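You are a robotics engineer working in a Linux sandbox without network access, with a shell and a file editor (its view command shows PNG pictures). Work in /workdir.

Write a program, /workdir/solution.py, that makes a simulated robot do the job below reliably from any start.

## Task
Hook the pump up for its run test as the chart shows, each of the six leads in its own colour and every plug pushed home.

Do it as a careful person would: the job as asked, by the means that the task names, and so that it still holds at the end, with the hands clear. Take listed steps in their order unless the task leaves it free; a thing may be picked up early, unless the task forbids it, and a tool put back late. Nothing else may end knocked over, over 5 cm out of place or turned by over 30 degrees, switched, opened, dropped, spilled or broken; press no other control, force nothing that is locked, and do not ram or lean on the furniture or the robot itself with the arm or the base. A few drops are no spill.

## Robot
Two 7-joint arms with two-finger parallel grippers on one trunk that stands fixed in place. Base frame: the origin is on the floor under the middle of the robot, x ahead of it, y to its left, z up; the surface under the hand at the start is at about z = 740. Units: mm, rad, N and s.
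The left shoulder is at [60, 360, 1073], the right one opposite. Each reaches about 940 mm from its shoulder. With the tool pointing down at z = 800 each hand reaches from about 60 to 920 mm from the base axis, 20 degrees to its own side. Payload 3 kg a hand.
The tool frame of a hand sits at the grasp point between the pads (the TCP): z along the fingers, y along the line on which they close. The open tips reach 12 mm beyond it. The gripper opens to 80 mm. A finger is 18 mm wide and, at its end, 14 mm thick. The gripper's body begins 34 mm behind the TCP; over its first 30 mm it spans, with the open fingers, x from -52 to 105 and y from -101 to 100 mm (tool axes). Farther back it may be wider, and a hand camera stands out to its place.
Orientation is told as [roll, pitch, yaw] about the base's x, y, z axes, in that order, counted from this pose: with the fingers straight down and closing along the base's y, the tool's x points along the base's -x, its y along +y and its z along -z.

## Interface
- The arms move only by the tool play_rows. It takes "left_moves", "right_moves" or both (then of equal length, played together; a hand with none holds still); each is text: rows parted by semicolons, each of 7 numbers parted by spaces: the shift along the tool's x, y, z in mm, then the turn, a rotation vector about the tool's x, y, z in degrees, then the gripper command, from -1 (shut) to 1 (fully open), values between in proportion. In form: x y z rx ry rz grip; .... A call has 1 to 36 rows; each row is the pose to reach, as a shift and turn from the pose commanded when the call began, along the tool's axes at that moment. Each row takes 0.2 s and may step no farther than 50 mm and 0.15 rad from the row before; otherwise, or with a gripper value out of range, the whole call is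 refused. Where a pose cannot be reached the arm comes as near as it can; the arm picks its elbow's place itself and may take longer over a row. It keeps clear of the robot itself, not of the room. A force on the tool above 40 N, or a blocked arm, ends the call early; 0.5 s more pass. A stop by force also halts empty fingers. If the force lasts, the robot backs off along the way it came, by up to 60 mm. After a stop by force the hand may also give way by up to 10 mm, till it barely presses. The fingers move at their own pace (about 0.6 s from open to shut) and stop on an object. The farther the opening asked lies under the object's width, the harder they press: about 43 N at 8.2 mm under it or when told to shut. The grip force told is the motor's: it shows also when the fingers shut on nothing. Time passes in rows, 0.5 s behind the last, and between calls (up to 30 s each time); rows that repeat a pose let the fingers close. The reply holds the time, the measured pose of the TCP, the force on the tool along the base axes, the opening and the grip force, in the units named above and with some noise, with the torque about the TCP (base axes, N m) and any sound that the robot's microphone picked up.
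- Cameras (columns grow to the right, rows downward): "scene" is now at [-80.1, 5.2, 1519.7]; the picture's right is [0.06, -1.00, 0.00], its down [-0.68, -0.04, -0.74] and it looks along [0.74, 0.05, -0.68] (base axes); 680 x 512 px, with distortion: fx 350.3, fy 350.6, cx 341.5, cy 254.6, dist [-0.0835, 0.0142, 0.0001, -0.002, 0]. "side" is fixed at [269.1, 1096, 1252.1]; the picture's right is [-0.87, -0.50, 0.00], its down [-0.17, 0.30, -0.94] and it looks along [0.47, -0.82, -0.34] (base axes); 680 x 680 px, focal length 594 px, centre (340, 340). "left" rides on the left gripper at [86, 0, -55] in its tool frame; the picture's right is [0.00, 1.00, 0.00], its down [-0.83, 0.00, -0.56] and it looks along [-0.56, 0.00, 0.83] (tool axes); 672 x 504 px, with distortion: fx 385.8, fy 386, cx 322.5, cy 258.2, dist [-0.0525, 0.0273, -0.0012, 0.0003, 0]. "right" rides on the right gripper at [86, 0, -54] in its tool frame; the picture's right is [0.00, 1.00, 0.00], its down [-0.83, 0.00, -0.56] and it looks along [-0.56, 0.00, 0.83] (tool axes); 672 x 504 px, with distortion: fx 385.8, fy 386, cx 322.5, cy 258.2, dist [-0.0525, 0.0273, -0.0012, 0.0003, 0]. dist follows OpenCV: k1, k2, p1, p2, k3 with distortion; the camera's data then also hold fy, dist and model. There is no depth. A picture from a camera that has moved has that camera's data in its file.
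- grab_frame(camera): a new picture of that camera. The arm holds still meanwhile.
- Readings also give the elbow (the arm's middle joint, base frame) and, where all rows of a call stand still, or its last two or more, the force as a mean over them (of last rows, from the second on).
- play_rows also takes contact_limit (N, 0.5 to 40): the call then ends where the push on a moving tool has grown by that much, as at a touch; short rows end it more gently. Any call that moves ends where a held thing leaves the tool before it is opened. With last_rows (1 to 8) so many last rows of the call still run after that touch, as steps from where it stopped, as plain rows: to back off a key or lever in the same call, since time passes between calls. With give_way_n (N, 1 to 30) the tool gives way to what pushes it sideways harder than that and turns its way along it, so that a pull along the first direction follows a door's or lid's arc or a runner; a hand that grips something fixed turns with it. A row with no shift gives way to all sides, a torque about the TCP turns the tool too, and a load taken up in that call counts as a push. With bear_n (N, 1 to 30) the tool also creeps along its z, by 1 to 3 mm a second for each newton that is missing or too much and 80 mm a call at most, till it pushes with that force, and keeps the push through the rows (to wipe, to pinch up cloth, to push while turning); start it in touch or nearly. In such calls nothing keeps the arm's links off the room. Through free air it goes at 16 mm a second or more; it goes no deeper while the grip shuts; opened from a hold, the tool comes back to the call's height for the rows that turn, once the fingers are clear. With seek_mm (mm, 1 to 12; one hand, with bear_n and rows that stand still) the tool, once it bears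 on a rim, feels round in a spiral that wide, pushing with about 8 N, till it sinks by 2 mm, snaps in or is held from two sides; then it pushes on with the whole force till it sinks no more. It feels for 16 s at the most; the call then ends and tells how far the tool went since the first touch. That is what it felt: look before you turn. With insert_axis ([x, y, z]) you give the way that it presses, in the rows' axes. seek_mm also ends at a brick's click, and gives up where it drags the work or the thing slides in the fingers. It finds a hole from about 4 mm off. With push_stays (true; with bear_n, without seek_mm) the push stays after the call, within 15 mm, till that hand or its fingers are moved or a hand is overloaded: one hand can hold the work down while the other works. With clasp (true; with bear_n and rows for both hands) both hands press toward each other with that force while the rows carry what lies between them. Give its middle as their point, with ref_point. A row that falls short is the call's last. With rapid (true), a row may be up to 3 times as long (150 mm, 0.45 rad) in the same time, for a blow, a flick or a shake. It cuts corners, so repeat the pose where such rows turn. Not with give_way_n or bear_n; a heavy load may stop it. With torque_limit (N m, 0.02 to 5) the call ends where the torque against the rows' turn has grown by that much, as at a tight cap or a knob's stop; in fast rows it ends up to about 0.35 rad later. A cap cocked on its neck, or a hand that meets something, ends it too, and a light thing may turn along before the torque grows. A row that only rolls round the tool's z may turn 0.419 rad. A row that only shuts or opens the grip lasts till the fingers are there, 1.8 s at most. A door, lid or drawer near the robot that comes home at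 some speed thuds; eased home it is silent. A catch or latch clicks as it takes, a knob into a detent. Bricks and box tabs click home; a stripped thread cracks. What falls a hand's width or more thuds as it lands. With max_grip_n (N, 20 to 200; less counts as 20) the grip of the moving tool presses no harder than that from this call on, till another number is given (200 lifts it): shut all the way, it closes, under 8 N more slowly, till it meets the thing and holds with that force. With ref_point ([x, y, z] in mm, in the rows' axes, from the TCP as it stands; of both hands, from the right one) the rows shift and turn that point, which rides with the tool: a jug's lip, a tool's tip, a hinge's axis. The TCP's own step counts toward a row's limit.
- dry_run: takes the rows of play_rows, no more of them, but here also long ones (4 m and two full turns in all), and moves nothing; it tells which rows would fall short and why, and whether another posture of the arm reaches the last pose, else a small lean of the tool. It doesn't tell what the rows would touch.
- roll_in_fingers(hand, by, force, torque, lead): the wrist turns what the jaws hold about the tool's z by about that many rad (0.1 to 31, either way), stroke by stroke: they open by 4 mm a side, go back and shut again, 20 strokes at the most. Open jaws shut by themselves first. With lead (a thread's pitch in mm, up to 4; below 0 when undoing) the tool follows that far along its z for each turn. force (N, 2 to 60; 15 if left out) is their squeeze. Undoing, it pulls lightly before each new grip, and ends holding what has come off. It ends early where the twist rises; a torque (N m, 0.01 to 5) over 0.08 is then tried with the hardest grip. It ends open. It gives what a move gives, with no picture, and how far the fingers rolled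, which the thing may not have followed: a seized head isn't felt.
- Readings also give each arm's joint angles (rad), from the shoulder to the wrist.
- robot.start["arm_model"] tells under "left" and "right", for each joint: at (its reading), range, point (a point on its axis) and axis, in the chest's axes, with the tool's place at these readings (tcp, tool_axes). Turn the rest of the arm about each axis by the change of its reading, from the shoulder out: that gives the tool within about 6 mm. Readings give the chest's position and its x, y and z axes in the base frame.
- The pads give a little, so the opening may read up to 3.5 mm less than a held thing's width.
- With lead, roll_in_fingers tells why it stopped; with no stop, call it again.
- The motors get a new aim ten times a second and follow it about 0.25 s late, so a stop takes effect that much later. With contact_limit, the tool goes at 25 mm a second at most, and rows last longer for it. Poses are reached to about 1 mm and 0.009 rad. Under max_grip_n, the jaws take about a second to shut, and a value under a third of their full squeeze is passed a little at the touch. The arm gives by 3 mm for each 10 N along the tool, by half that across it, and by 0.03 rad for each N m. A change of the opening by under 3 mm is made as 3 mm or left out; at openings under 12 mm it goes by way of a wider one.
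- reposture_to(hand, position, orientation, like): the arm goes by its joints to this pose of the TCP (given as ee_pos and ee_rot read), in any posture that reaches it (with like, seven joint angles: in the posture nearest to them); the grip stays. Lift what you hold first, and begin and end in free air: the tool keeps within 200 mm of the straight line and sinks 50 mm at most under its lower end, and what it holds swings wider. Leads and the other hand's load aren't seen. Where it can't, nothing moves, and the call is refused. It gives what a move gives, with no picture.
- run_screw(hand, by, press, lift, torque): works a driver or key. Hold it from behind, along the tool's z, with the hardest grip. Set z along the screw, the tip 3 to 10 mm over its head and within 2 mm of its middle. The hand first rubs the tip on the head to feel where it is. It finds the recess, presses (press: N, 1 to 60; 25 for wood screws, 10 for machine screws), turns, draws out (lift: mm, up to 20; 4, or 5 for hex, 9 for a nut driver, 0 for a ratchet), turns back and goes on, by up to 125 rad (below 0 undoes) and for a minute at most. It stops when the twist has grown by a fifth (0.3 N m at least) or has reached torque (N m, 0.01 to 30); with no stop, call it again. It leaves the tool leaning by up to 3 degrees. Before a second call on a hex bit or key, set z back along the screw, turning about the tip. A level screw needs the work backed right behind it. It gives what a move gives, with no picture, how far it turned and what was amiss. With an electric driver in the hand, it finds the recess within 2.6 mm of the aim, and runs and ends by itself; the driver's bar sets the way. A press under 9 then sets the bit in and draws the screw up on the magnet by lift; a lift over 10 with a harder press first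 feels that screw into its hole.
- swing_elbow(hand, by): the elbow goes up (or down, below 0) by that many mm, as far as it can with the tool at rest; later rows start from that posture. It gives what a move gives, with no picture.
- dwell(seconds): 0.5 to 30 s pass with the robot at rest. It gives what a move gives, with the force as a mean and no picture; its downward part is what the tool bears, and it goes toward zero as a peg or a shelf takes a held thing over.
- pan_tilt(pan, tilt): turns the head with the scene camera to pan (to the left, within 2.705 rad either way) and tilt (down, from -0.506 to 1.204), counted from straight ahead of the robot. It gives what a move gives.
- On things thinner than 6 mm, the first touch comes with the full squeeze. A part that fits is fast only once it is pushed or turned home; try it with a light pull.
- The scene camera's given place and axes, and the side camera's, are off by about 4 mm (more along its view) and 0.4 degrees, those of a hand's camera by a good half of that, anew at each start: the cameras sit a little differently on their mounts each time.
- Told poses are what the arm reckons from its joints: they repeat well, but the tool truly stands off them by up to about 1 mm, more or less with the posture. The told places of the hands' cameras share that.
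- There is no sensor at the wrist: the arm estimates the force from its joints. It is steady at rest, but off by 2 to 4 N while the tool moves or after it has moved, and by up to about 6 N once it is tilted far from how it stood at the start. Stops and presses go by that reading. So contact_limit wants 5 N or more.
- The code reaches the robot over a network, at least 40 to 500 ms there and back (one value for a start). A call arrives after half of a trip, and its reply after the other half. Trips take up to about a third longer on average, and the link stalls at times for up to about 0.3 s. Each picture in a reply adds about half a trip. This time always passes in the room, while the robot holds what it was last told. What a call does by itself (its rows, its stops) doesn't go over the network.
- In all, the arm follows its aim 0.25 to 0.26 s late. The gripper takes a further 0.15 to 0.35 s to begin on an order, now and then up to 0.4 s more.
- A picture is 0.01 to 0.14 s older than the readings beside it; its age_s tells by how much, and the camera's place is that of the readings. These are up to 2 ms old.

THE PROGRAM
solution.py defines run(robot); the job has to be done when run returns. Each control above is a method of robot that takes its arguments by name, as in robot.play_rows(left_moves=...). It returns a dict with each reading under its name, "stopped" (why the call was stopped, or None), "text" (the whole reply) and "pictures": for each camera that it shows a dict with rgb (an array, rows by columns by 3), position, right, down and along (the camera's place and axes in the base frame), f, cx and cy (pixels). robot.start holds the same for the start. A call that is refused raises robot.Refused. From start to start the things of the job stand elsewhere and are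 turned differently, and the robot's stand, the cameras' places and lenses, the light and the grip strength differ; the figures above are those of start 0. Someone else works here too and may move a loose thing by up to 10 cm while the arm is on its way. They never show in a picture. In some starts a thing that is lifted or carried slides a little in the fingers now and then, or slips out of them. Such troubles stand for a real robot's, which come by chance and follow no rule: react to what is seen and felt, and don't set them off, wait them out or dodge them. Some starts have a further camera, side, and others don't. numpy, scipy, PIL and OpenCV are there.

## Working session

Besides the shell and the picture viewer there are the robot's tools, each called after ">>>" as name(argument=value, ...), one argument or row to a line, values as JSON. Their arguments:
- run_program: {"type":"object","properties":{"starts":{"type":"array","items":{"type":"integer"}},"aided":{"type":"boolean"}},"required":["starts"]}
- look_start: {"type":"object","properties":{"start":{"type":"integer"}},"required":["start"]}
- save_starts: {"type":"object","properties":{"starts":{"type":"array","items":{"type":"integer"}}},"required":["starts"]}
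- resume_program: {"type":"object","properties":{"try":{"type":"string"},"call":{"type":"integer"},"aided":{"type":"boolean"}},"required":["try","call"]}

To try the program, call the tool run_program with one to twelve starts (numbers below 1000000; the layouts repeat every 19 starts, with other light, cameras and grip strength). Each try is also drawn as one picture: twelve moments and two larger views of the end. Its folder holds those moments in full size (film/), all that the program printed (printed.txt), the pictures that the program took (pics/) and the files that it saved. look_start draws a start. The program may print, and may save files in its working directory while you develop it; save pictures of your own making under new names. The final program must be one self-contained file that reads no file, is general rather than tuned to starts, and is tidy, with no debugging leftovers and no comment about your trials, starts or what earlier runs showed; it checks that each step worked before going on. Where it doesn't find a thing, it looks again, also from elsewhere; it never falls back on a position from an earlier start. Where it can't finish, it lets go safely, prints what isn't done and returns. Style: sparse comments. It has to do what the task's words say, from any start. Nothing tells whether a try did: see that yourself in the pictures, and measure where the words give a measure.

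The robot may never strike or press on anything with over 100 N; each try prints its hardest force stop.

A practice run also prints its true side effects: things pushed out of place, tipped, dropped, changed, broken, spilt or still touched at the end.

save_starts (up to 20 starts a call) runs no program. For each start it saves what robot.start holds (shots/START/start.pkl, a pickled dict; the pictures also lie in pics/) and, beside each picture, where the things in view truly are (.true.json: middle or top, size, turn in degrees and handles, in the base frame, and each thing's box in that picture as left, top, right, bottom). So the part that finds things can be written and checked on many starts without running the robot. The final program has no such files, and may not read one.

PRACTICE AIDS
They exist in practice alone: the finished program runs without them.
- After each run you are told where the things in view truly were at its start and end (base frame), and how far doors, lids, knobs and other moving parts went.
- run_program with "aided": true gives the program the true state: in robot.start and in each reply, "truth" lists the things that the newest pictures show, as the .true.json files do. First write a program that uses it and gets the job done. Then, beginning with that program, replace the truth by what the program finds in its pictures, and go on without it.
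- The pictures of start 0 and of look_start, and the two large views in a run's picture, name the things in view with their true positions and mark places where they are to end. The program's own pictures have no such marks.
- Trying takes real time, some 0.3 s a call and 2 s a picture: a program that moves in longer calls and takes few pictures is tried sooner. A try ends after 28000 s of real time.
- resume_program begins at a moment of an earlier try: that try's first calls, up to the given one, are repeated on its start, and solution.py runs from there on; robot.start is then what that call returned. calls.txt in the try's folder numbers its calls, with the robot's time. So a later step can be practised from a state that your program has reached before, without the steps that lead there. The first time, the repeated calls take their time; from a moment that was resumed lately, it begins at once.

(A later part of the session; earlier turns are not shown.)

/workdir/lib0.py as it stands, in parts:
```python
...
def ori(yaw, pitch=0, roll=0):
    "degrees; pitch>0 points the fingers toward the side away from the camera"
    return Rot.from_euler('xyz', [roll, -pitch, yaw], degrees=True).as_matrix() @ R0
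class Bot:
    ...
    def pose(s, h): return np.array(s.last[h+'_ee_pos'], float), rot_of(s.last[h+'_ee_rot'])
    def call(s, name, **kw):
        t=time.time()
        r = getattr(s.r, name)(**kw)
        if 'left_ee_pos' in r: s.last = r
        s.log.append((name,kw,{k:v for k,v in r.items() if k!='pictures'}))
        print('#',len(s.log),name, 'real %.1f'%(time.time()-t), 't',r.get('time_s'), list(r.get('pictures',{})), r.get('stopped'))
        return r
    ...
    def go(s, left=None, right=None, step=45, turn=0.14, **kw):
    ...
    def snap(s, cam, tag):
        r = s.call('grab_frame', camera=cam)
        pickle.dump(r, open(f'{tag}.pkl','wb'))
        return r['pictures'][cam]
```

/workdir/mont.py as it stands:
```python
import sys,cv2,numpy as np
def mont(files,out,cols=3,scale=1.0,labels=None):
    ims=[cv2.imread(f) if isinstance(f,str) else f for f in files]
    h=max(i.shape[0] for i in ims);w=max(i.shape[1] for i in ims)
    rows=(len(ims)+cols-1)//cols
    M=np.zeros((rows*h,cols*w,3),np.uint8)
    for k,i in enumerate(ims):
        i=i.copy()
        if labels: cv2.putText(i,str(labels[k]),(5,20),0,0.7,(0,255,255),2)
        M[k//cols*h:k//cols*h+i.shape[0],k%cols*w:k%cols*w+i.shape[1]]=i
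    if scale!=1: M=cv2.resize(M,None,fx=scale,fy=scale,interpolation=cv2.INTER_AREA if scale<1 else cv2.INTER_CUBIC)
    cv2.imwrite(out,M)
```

View /workdir/v/h.png

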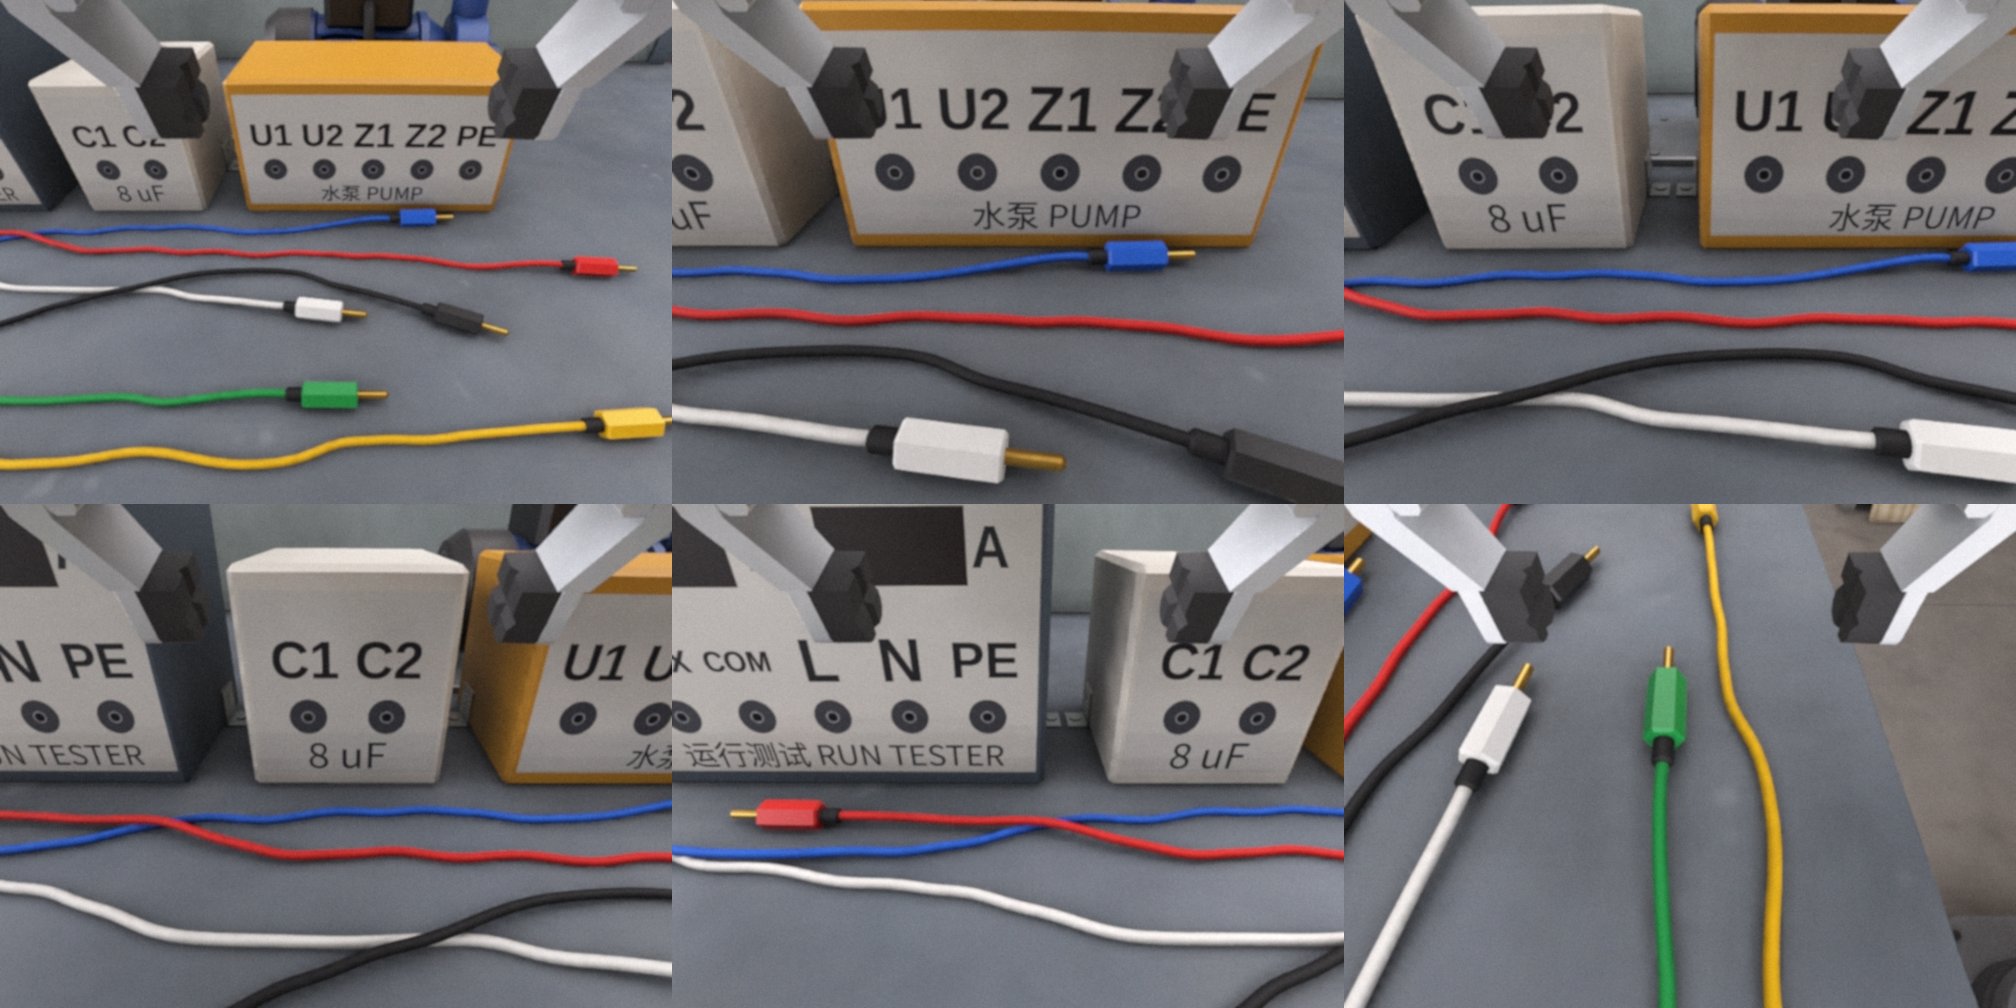

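View /workdir/v/h2.png

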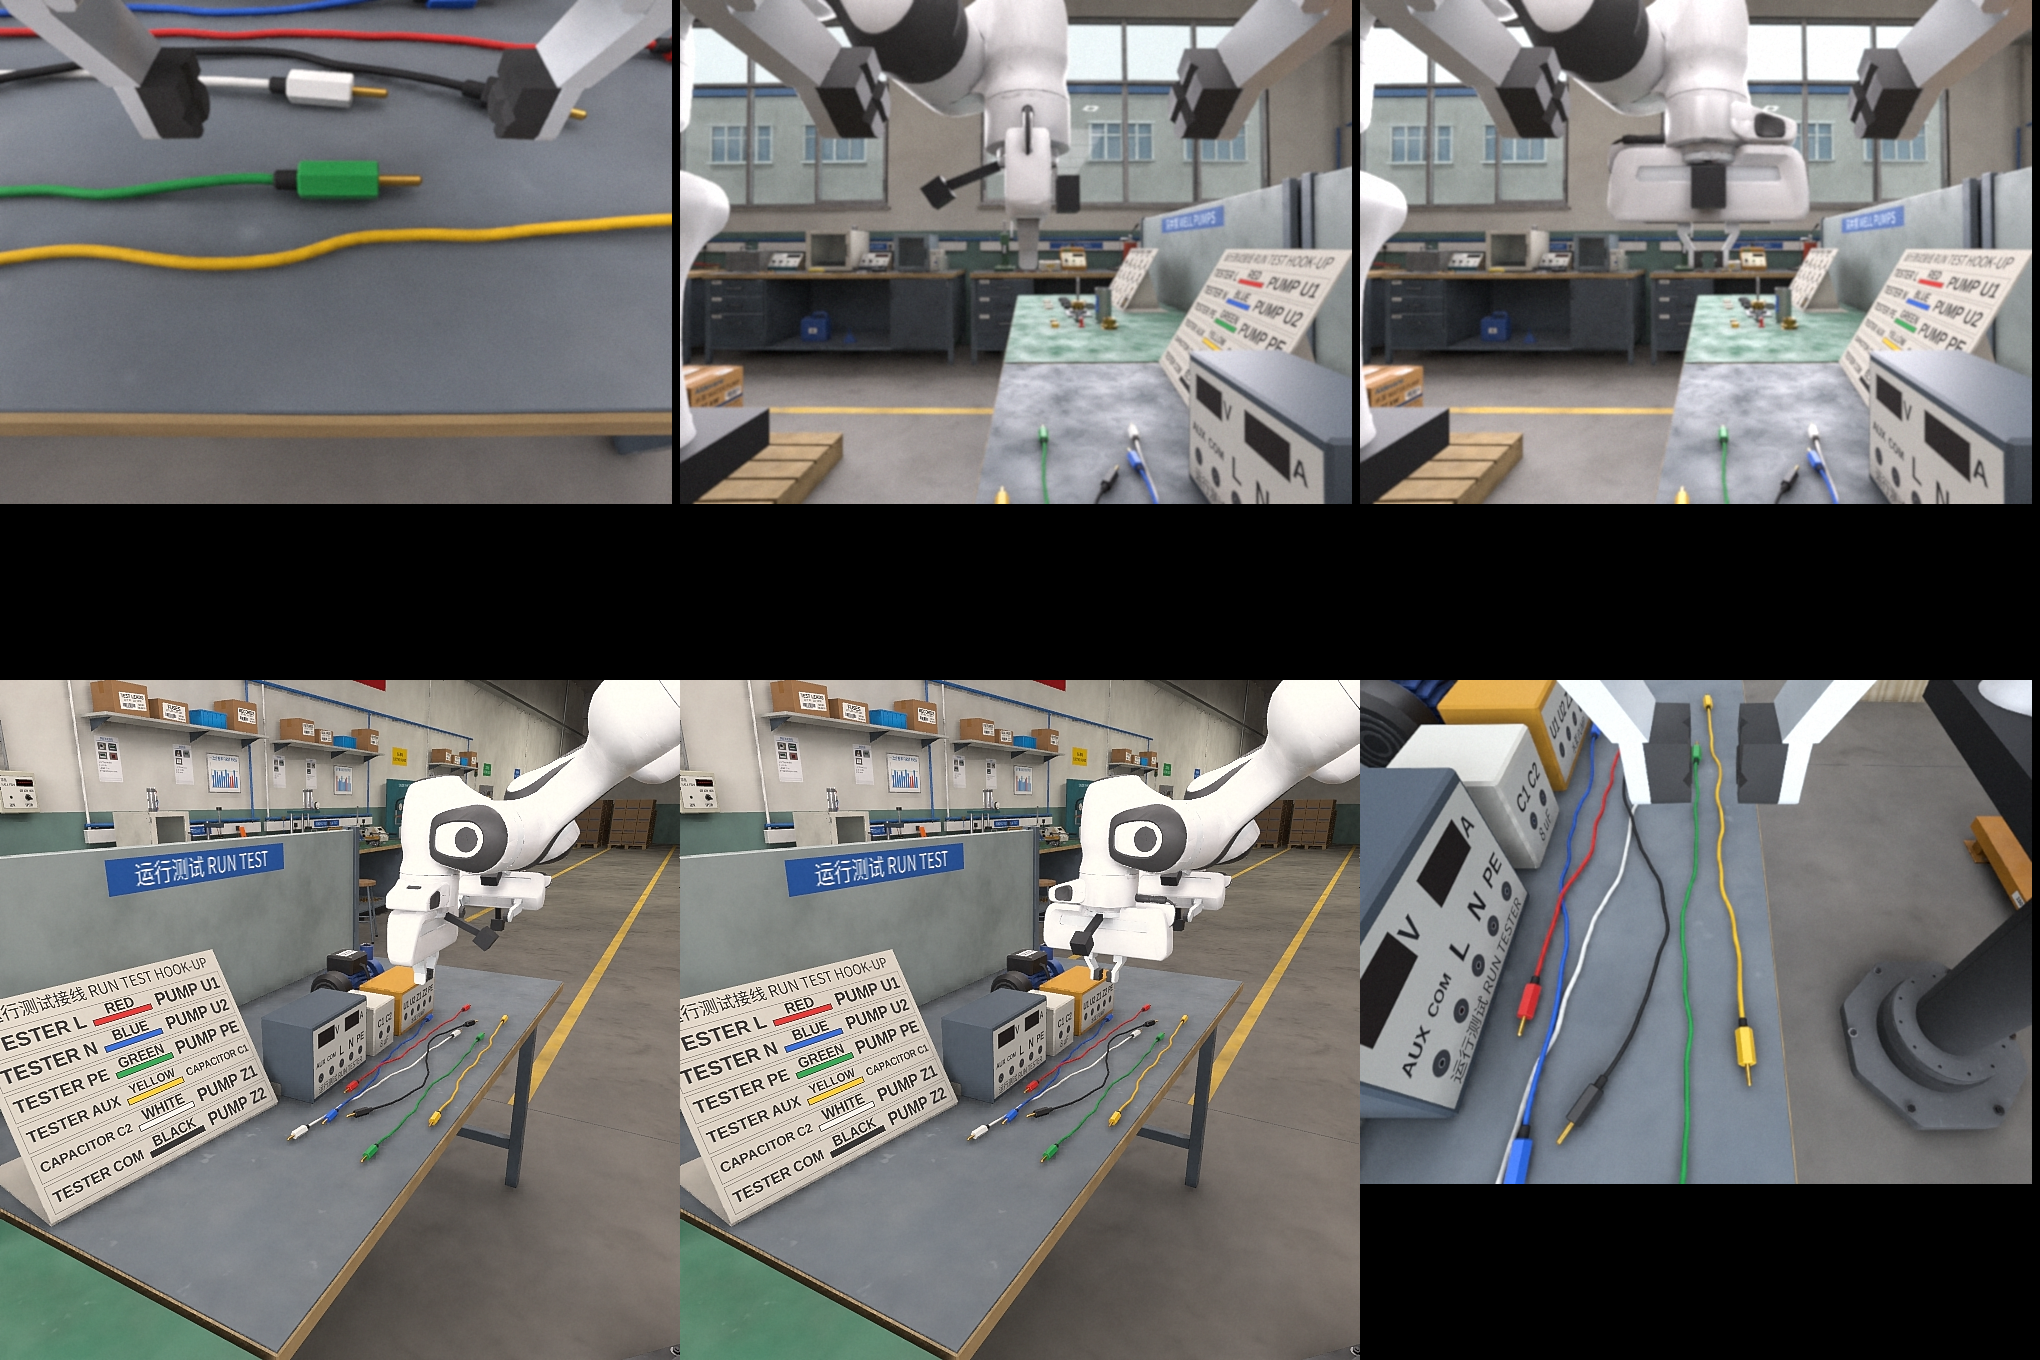

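```bash
cd /workdir; cat > dv.py <<'E'
import pickle,cv2,numpy as np
from mont import mont
def P(f):
    return list(pickle.load(open(f,'rb'))['pictures'].values())[0]
def proj(p,X):
    X=np.asarray(X,float); d=X-p['position']
    x=d@p['right']/(d@p['along']); y=d@p['down']/(d@p['along'])
    k1,k2,p1,p2,k3=p.get('dist',np.zeros(5)); r=x*x+y*y; s=1+k1*r+k2*r*r+k3*r**3
    return np.stack([p['cx']+p['f']*(x*s+2*p1*x*y+p2*(r+2*x*x)), p['cy']+p.get('fy',p['f'])*(y*s+p1*(r+2*y*y)+2*p2*x*y)],-1)
def rect(p,o,u,v,w,h,res,grid=10):
    a,b=np.meshgrid(np.arange(int(w/res))*res,np.arange(int(h/res))*res)
    X=np.array(o)+a[...,None]*np.array(u)+b[...,None]*np.array(v)
    m=proj(p,X).astype(np.float32)
    im=cv2.remap(np.ascontiguousarray(p['rgb'][...,::-1]),m[...,0],m[...,1],cv2.INTER_CUBIC)
    if grid:
        o2=im.copy()
        for k in np.arange(0,w,grid): cv2.line(o2,(int(k/res),0),(int(k/res),10000),(0,255,255),1)
        for k in np.arange(0,h,grid): cv2.line(o2,(0,int(k/res)),(10000,int(k/res)),(0,255,255),1)
        im=cv2.addWeighted(im,.75,o2,.25,0)
    return im
E
python3 -c "
from dv import *
a=rect(P('runs/002_start0/a7.pkl'),[480,251,1120],[1,0,0],[0,0,-1],200,150,.25)
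b=rect(P('runs/002_start0/a9.pkl'),[480,250,1120],[1,0,0],[0,0,-1],240,150,.25)
c=cv2.resize(P('runs/002_start0/a11.pkl')['rgb'][::-1,::-1,::-1][:160,230:470],None,fx=3.7,fy=3.7,interpolation=cv2.INTER_CUBIC)
d=cv2.resize(P('runs/002_start0/a7.pkl')['rgb'][::-1,::-1,::-1][:160,70:310],None,fx=3.7,fy=3.7,interpolation=cv2.INTER_CUBIC)
mont([a,b,c,d],'v/h.png',cols=2)
"
```

```text
(no output)
```

View /workdir/v/h.png

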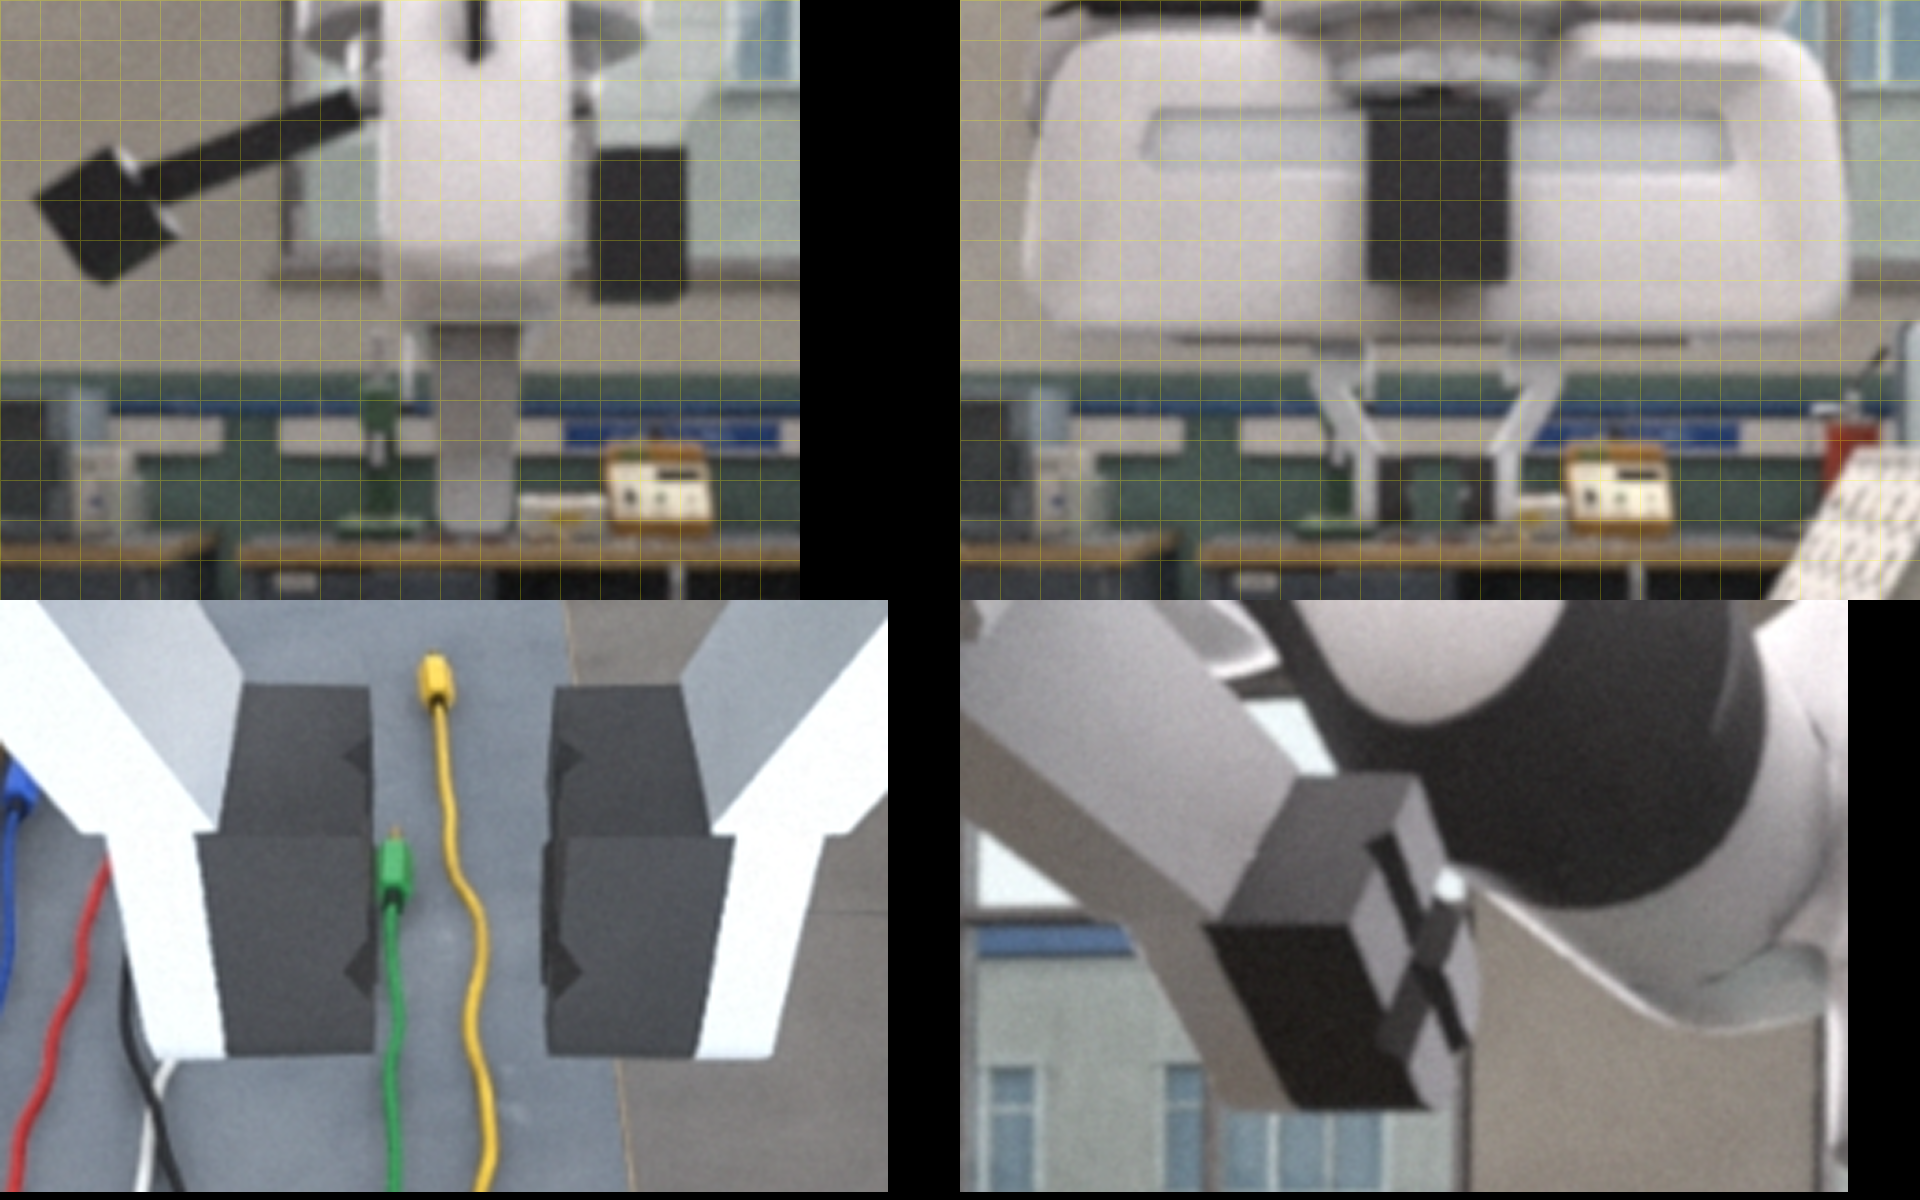

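```bash
cd /workdir; cat >> dv.py <<'E'
def ray(p,uv):
    K=np.array([[p['f'],0,p['cx']],[0,p.get('fy',p['f']),p['cy']],[0,0,1]])
    n=cv2.undistortPoints(np.array(uv,float).reshape(-1,1,2),K,np.array(p.get('dist',np.zeros(5)),float)).reshape(-1,2)
    d=n[:,:1]*p['right']+n[:,1:]*p['down']+p['along']
    return d/np.linalg.norm(d,axis=1,keepdims=True)
def tri(obs):
    A=np.zeros((3,3));b=np.zeros(3)
    for p,uv in obs:
        d=ray(p,uv)[0];M=np.eye(3)-np.outer(d,d);A+=M;b+=M@p['position']
    return np.linalg.solve(A,b)
E
python3 -c "
from dv import *
p=[P(f'runs/002_start0/a{i}.pkl') for i in range(5)]
def f(i,x,y): return (p[i],(671-(x-672*(i%3)),503-(y-504*(i//3))))
print('U1',tri([f(0,275,169),f(1,894,173),f(2,1763,175),f(3,578,718)]))
print('U2',tri([f(0,324,169),f(1,977,173),f(2,1845,175)]))
print('Z1',tri([f(0,373,169),f(1,1060,173),f(2,1926,175)]))
print('C1',tri([f(0,108,169),f(2,1478,176),f(3,307,717),f(4,1182,718)]))
print('C2',tri([f(0,156,169),f(2,1557,175),f(3,386,717),f(4,1257,718)]))
print('PE',tri([f(3,115,717),f(4,987,716)]))
print('N',tri([f(3,40,717),f(4,910,716)]))
a=rect(p[0],[797,60,880],[0,-1,0],[0,0,-1],360,150,.25)
import pickle
l=pickle.load(open('shots/0/start.pkl','rb'))['pictures']['left']
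b=rect(l,[797,320,900],[0,-1,0],[0,0,-1],360,170,.25)
mont([a,b],'v/h.png',cols=1)
c=rect(P('runs/002_start0/a6.pkl'),[640,-120,746],[0,-1,0],[-1,0,0],90,40,.1,5)
d=rect(P('runs/002_start0/a5.pkl'),[640,-120,746],[0,-1,0],[-1,0,0],90,40,.1,5)
e=rect(p[1],[797,-120,800],[0,-1,0],[0,0,-1],90,40,.1,5)
mont([c,d,e],'v/h2.png',cols=2)
"
```

```text
U1 [ 787.48995149 -112.67591191  780.74205629]
U2 [ 788.06261724 -150.82869982  780.37494857]
Z1 [ 787.85152003 -188.98993454  780.57569921]
C1 [787.64587566  20.13178301 780.95746295]
C2 [787.97852231 -17.86333781 780.81281864]
PE [787.94102555 115.41464594 780.86587373]
N [787.35502857 152.9162446  781.19388408]
```

View /workdir/v/h.png

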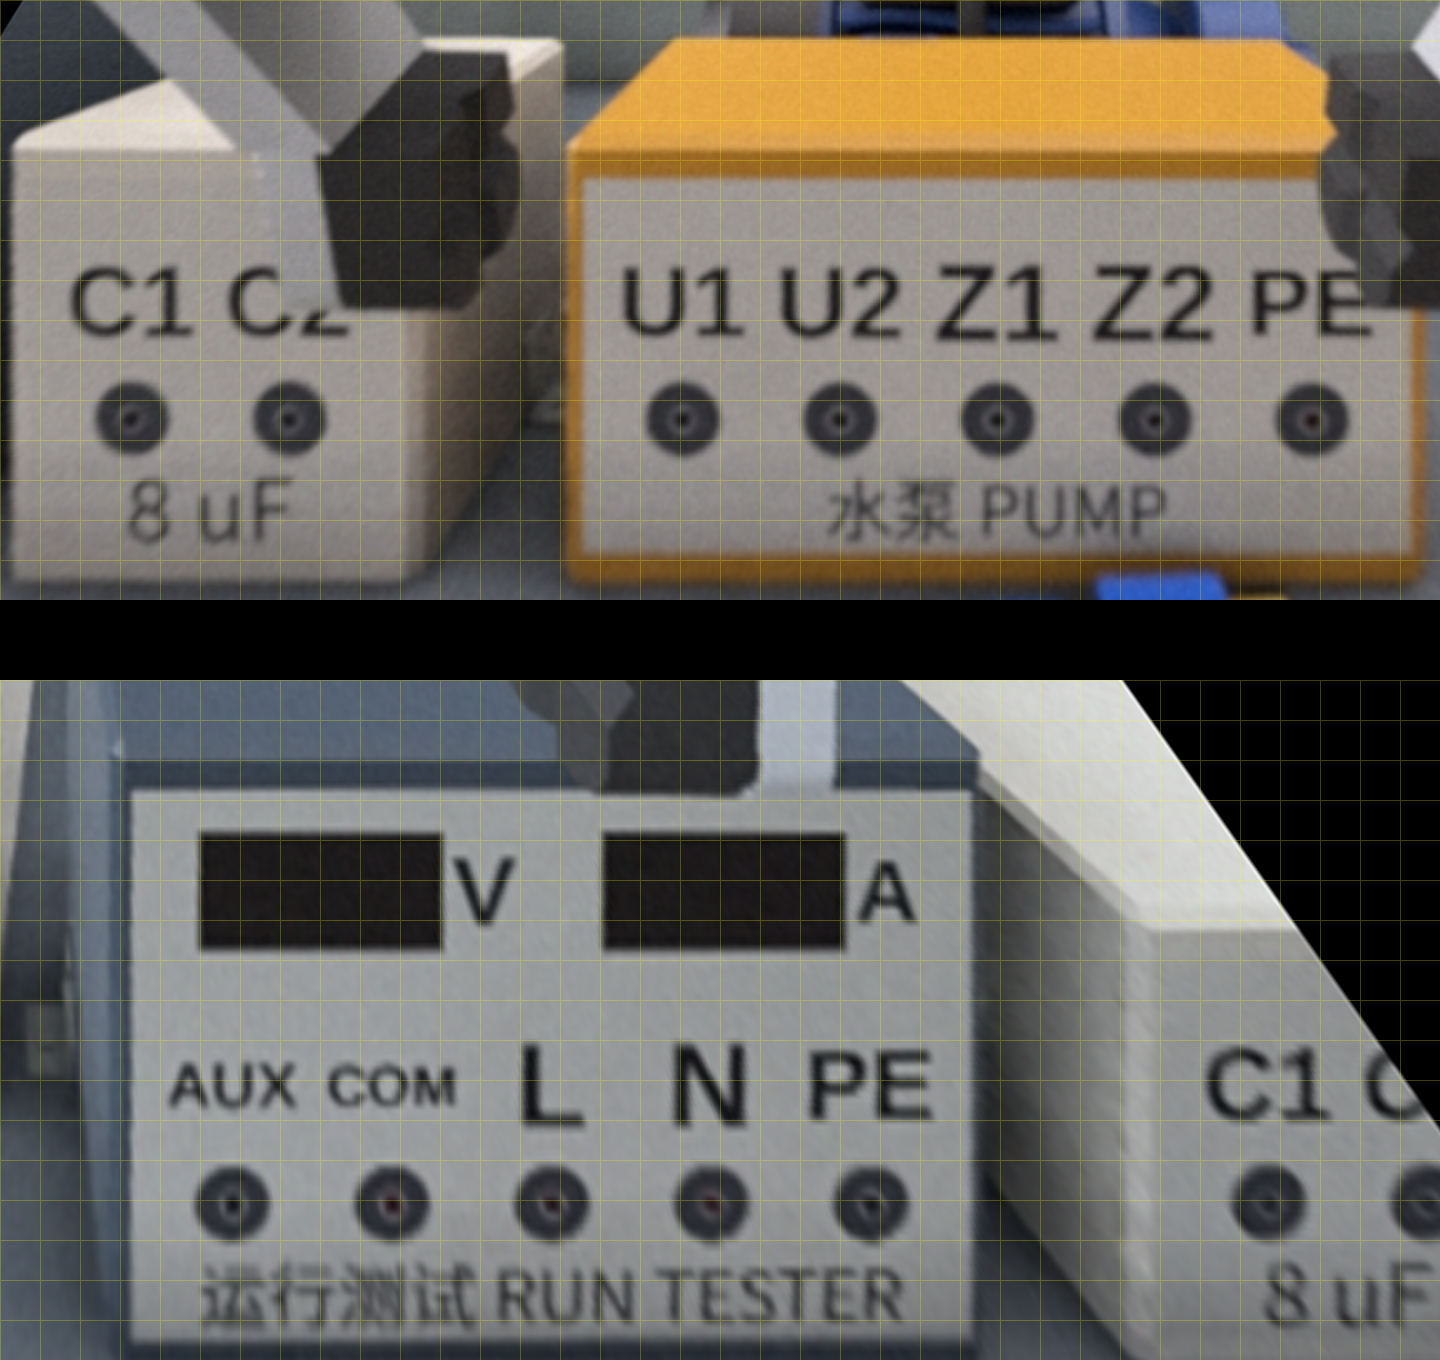

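View /workdir/v/h2.png

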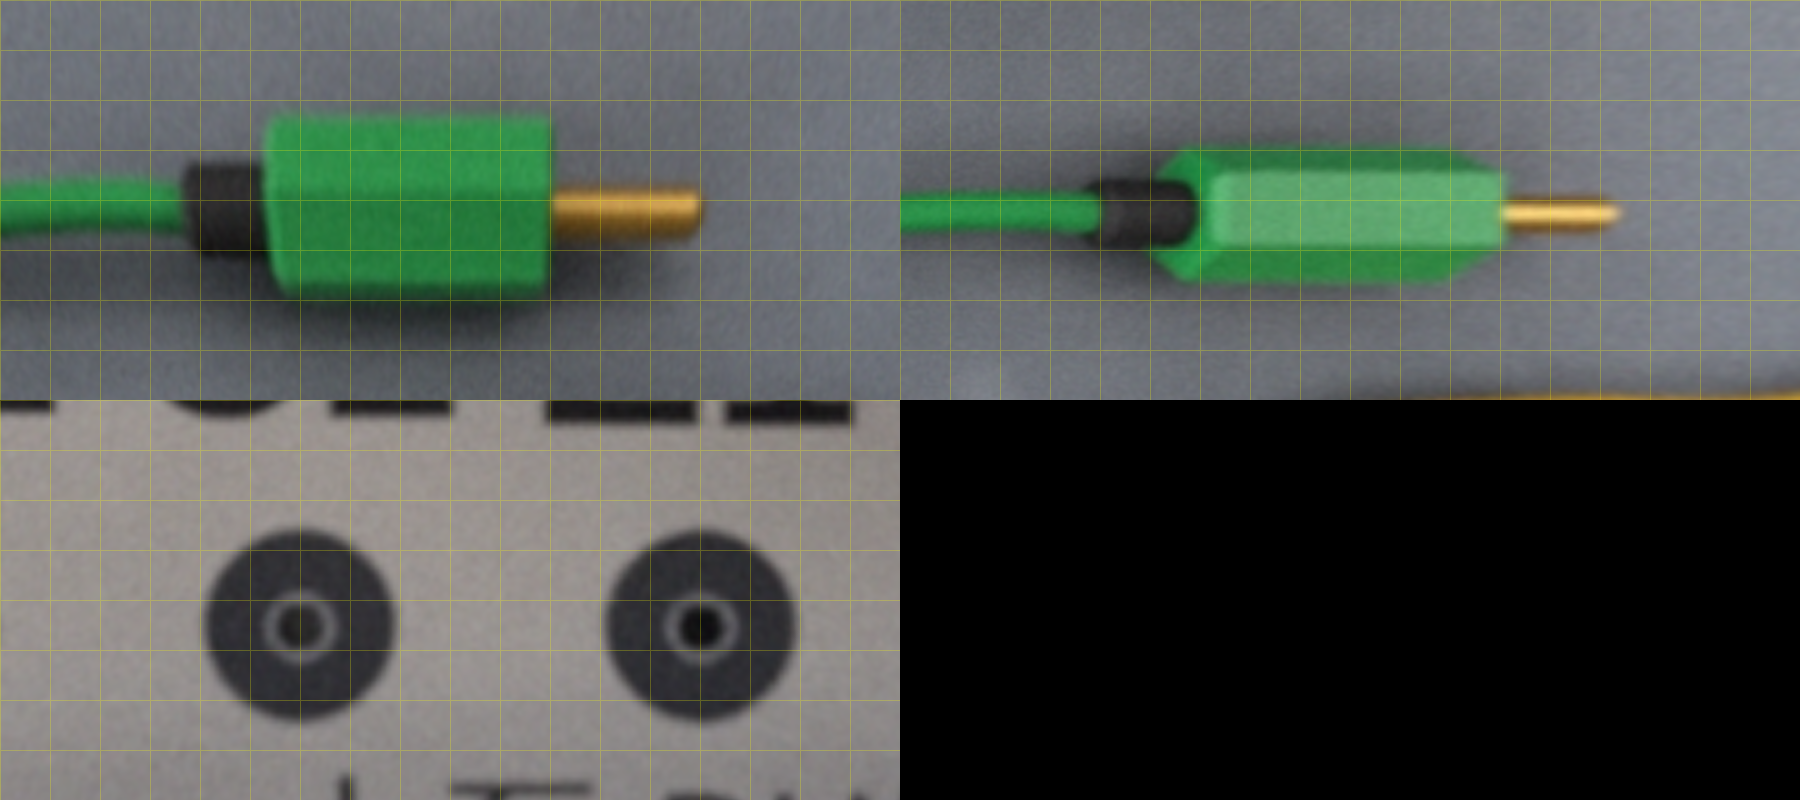

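```bash
cd /workdir
cat > e2.py <<'E'
def A(*a): return np.array(a,float)
def run(robot):
    b=Bot(robot)
    R=ori(-90,30); c=A(619,-161,746); a=A(0,-1,0)
    g=c-11*a; g[2]=755.6
    b.go(right=[(g+A(0,0,60),R,26),(g+A(0,0,25),R)]); b.snap('right','a0')
    b.go(right=[(g+A(0,0,4),R)])
    r=b.go(right=[(g+A(0,0,-4),R)],step=1,contact_limit=5); print(r['text'][:700])
    r=b.call('dwell',seconds=0.5); print(r['right_ee_pos'],r['right_force'])
    b.go(right=[(g,R),(g,R)]); b.snap('right','a1')
    b.go(right=[(None,None,0)]); b.snap('right','a2')
    R=ori(0,30)
    s=A(788,-265,780.3); t=s+A(-40,0,9.6)
    b.go(right=[(g+A(0,0,60),None),(t+A(-60,0,20),R),(t+A(-30,0,0),R)],left=[([600,50,850],ori(-60,20))]); b.snap('right','a3'); b.snap('left','a4')
    b.go(right=[(t+A(-4,0,0),R)]); b.snap('right','a5'); b.snap('left','a6')
    for k in range(9):
        r=b.go(right=[(t+A(-2+2*k,0,0),R)],contact_limit=30)
    r=b.go(right=[(t+A(20,0,0),R)],step=1,contact_limit=30);print(r['text'][:900])
    b.snap('right','a7'); b.snap('left','a8')
    b.go(right=[(None,None,22)]); b.snap('right','a9')
    p,_=b.pose('right')
    b.go(right=[(p+A(-15,0,30),None)]); b.snap('right','a10'); b.snap('left','a11')
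E
cat lib0.py e2.py > solution.py
```

```text
(no output)
```

>>> run_program(
  starts=[0],
)

```text
start 0: the program ran to its end; ended at 42 s after 32 calls; force stops 2, the hardest at 49 N; side effects: none; picture: runs/003_start0/film.png
truly, at the start (base frame, mm): red test lead middle [734.0, -70.0, 744.0]; red test plug middle [754.0, 209.0, 746.0], turned -1.0 degrees; red test plug middle [714.0, -348.0, 746.0], turned 175.0 degrees; blue test lead middle [750.0, 48.0, 743.0]; blue test plug middle [731.0, 326.0, 746.0], turned 2.0 degrees; blue test plug middle [771.0, -230.0, 746.0], turned -177.0 degrees; green test lead middle [619.0, 114.0, 743.0]; green test plug middle [620.0, 394.0, 746.0], turned 0.0 degrees; green test plug middle [619.0, -165.0, 746.0], turned 180.0 degrees; yellow test lead middle [588.0, -33.0, 743.0]; yellow test plug middle [572.0, 246.0, 746.0], turned 3.0 degrees; yellow test plug middle [604.0, -312.0, 746.0], turned -177.0 degrees; white test lead middle [712.0, 120.0, 743.0]; white test plug middle [749.0, 397.0, 746.0], turned -7.0 degrees; white test plug middle [674.0, -156.0, 746.0], turned 172.0 degrees; black test lead middle [677.0, 24.0, 744.0]
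truly, at the end (base frame, mm): red test lead middle [734.0, -70.0, 744.0]; red test plug middle [754.0, 209.0, 746.0], turned -1.0 degrees; red test plug middle [714.0, -348.0, 746.0], turned 175.0 degrees; blue test lead middle [750.0, 48.0, 743.0]; blue test plug middle [731.0, 326.0, 746.0], turned 2.0 degrees; blue test plug middle [771.0, -230.0, 746.0], turned -177.0 degrees; green test lead middle [649.0, -48.0, 749.0]; green test plug middle [618.0, 228.0, 746.0], turned 0.0 degrees; green test plug middle [764.0, -265.0, 780.0], turned -88.0 degrees; yellow test lead middle [588.0, -33.0, 743.0]; yellow test plug middle [572.0, 246.0, 746.0], turned 3.0 degrees; yellow test plug middle [604.0, -312.0, 746.0], turned -177.0 degrees; white test lead middle [712.0, 120.0, 743.0]; white test plug middle [749.0, 397.0, 746.0], turned -7.0 degrees; white test plug middle [674.0, -156.0, 746.0], turned 172.0 degrees; black test lead middle [677.0, 24.0, 744.0]
ht [752.0, -265.2, 789.9] [0.002, -0.511, 0.002] F [-4.7, -0.2, 2.5] gap 10.8 43.5 q [0.209, 0.785, -0.12, 1.901, -0.344, -0.051, 0.49]
# 23 play_rows real 1.4 t 30.8 [] None
    right [752.0, -265.2, 789.7] [0.0, -0.508, 0.003] F [-25.7, -1.4, 7.8] gap 10.8 42.7 q [0.206, 0.787, -0.117, 1.894, -0.344, -0.042, 0.489]
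# 24 play_rows real 1.5 t 32.2 [] stopped in row 1 (right hand): the force on the tool passed its limit at 49 N (the readings are from after the stop); the commanded pose is now the measured one
    right [752.0, -265.1, 789.7] [-0.004, -0.506, 0.003] F [-6.0, -0.1, 3.9] gap 10.8 43.0 q [0.213, 0.785, -0.124, 1.897, -0.34, -0.042, 0.489]
# 25 play_rows real 2.9 t 35.6 [] stopped in row 12 (right hand): the force on the tool changed by as much as was asked; the commanded pose now lies on the row's line, as far along as the tool got
    right [752.3, -265.1, 789.8] [-0.007, -0.496, 0.003] F [-7.0, -0.2, 5.0] gap 10.8 43.2 q [0.208, 0.784, -0.115, 1.89, -0.337, -0.021, 0.483]
time_s: 35.6
left_ee_pos: [599.7, 49.7, 850.6]
left_ee_rot: [0.002, -0.352, -1.047]
left_force: [1.6, 1.4, 0.0]
left_torque: [-0.09, 0.2, -0.19]
left_finger_gap: 80.0
left_finger_force: 0.1
left_joint angles: [0.175, 0.503, 0.339, 2.152, 0.154, 0.218, -0.744]
left_elbow: [271.9, 294.9, 1313.2]
right_ee_pos: [752.3, -265.1, 789.8]
right_ee_rot: [-0.007, -0.496, 0.003]
right_force: [-7.0, -0.2, 5.0]
right_torque: [0.05, 0.28, 0.12]
right_finger_gap: 10.8
right_finger_force: 43.2
right_joint angles: [0.208, 0.784, -0.115, 1.89, -0.337, -0.021, 0.483]
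right_elbow: [337.0, -311.0, 1239.1]
right joints allow a turn about the tool's z of: [2.793, -4.887]
chest position: [-0.3, 0.1, 1073.1]
chest axes: [[1.0, 0.0, 0.0003], [0.0, 1.0, -0.0001], [-0.0003, 0.0001, 1.0]]
head pan, tilt: [0.063, 0.744]
stops so far: 2, the hardest at 49 N
stopped in row 12 (right hand): the force on the tool changed 
# 26 grab_frame real 1.1 t None ['right'] None
# 27 grab_frame real 1.0 t None ['left'] None
# 28 play_rows real 1.8 t 38.9 [] None
    right [752.4, -265.1, 789.8] [-0.007, -0.494, 0.003] F [0.0, 0.3, 0.8] gap 21.8 0.0 q [0.208, 0.784, -0.115, 1.892, -0.337, -0.021, 0.483]
# 29 grab_frame real 0.8 t None ['right'] None
# 30 play_rows real 0.7 t 40.8 [] None
    right [737.6, -264.9, 817.0] [-0.005, -0.513, 0.003] F [-0.2, 0.8, 0.1] gap 21.8 0.0 q [0.237, 0.693, -0.143, 1.986, -0.342, -0.042, 0.494]
# 31 grab_frame real 0.9 t None ['right'] None
# 32 grab_frame real 0.8 t None ['left'] None
```

```bash
cd /workdir; grep -E '^#|^   ' runs/003_start0/printed.txt | cut -c1-170 | sed 's/ q .*//' | head -48; cat >> dv.py <<'E'
def L(f):
    k,p=list(pickle.load(open(f,'rb'))['pictures'].items())[0]
    im=p['rgb'][...,::-1]
    return np.ascontiguousarray(im[::-1,::-1] if k in('left','right') else im)
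E
python3 -c "
from dv import *
mont([L(f'runs/003_start0/a{i}.pkl') for i in [0,1,2,3,5,7,6,8,11]],'v/h.png',cols=3)
"
```

```text
# 1 play_rows real 2.0 t 3.5 [] None
    right [619.2, -150.8, 780.4] [0.002, -0.527, -1.576] F [-1.8, 0.0, -0.4] gap 25.9 0.1
# 2 grab_frame real 1.2 t None ['right'] None
# 3 play_rows real 1.0 t 5.3 [] None
    right [619.3, -149.1, 759.7] [0.002, -0.524, -1.568] F [-0.3, 0.9, 0.9] gap 25.9 0.1
# 4 play_rows real 3.1 t 7.4 [] stopped in row 6 (right hand): the force on the tool changed by as much as was asked; the commanded pose now lies on the row's line, as fa
    right [618.8, -150.1, 756.6] [-0.003, -0.518, -1.567] F [-0.8, 0.8, 0.9] gap 25.7 0.1
# 5 dwell real 2.2 t 8.9 [] None
# 6 play_rows real 2.3 t 10.2 [] None
    right [618.9, -149.9, 756.2] [-0.002, -0.525, -1.567] F [-0.4, 0.2, 3.3] gap 25.7 0.1
# 7 grab_frame real 1.2 t None ['right'] None
# 8 play_rows real 2.5 t 12.4 [] None
    right [618.9, -149.9, 756.2] [-0.004, -0.527, -1.576] F [-1.0, -0.5, 0.9] gap 12.2 42.7
# 9 grab_frame real 0.9 t None ['right'] None
# 10 play_rows real 7.4 t 17.2 [] None
    left [600.1, 49.9, 850.5] [0.002, -0.352, -1.047] F [2.9, 1.6, -0.1] gap 80.0 0.2
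    right [718.5, -264.2, 789.6] [0.0, -0.527, 0.007] F [0.2, -0.8, 0.7] gap 10.7 42.5
# 11 grab_frame real 1.6 t None ['right'] None
# 12 grab_frame real 1.0 t None ['left'] None
# 13 play_rows real 1.9 t 19.9 [] None
    right [743.6, -265.1, 789.7] [0.002, -0.525, -0.003] F [-0.8, -1.5, 0.4] gap 10.7 42.8
# 14 grab_frame real 1.4 t None ['right'] None
# 15 grab_frame real 1.0 t None ['left'] None
# 16 play_rows real 1.4 t 22.4 [] None
    right [746.2, -265.2, 789.8] [0.002, -0.525, -0.003] F [0.1, 0.6, 0.6] gap 10.7 43.2
# 17 play_rows real 1.6 t 23.5 [] None
    right [747.7, -265.0, 790.3] [0.002, -0.524, -0.003] F [-1.1, 0.6, -0.1] gap 10.7 43.3
# 18 play_rows real 1.3 t 24.6 [] None
    right [749.1, -265.1, 790.4] [-0.009, -0.525, 0.009] F [-4.2, -0.3, 3.5] gap 10.7 43.0
# 19 play_rows real 1.4 t 25.8 [] None
    right [749.9, -264.9, 790.2] [0.0, -0.522, 0.003] F [-12.2, -2.0, 4.5] gap 10.7 42.8
# 20 play_rows real 1.0 t 27.1 [] None
    right [750.3, -264.8, 790.0] [-0.004, -0.512, -0.004] F [-22.4, -2.0, 6.9] gap 10.7 43.1
# 21 play_rows real 1.3 t 28.3 [] None
    right [751.6, -265.1, 789.6] [0.003, -0.511, 0.002] F [-35.9, -1.4, 9.3] gap 10.7 43.0
# 22 play_rows real 1.7 t 29.6 [] stopped in row 1 (right hand): the force on the tool passed its limit at 49 N (the readings are from after the stop); the commanded pose
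    right [752.0, -265.2, 789.9] [0.002, -0.511, 0.002] F [-4.7, -0.2, 2.5] gap 10.8 43.5
# 23 play_rows real 1.4 t 30.8 [] None
    right [752.0, -265.2, 789.7] [0.0, -0.508, 0.003] F [-25.7, -1.4, 7.8] gap 10.8 42.7
# 24 play_rows real 1.5 t 32.2 [] stopped in row 1 (right hand): the force on the tool passed its limit at 49 N (the readings are from after the stop); the commanded pose
    right [752.0, -265.1, 789.7] [-0.004, -0.506, 0.003] F [-6.0, -0.1, 3.9] gap 10.8 43.0
# 25 play_rows real 2.9 t 35.6 [] stopped in row 12 (right hand): the force on the tool changed by as much as was asked; the commanded pose now lies on the row's line, as
    right [752.3, -265.1, 789.8] [-0.007, -0.496, 0.003] F [-7.0, -0.2, 5.0] gap 10.8 43.2
# 26 grab_frame real 1.1 t None ['right'] None
# 27 grab_frame real 1.0 t None ['left'] None
# 28 play_rows real 1.8 t 38.9 [] None
    right [752.4, -265.1, 789.8] [-0.007, -0.494, 0.003] F [0.0, 0.3, 0.8] gap 21.8 0.0
# 29 grab_frame real 0.8 t None ['right'] None
```

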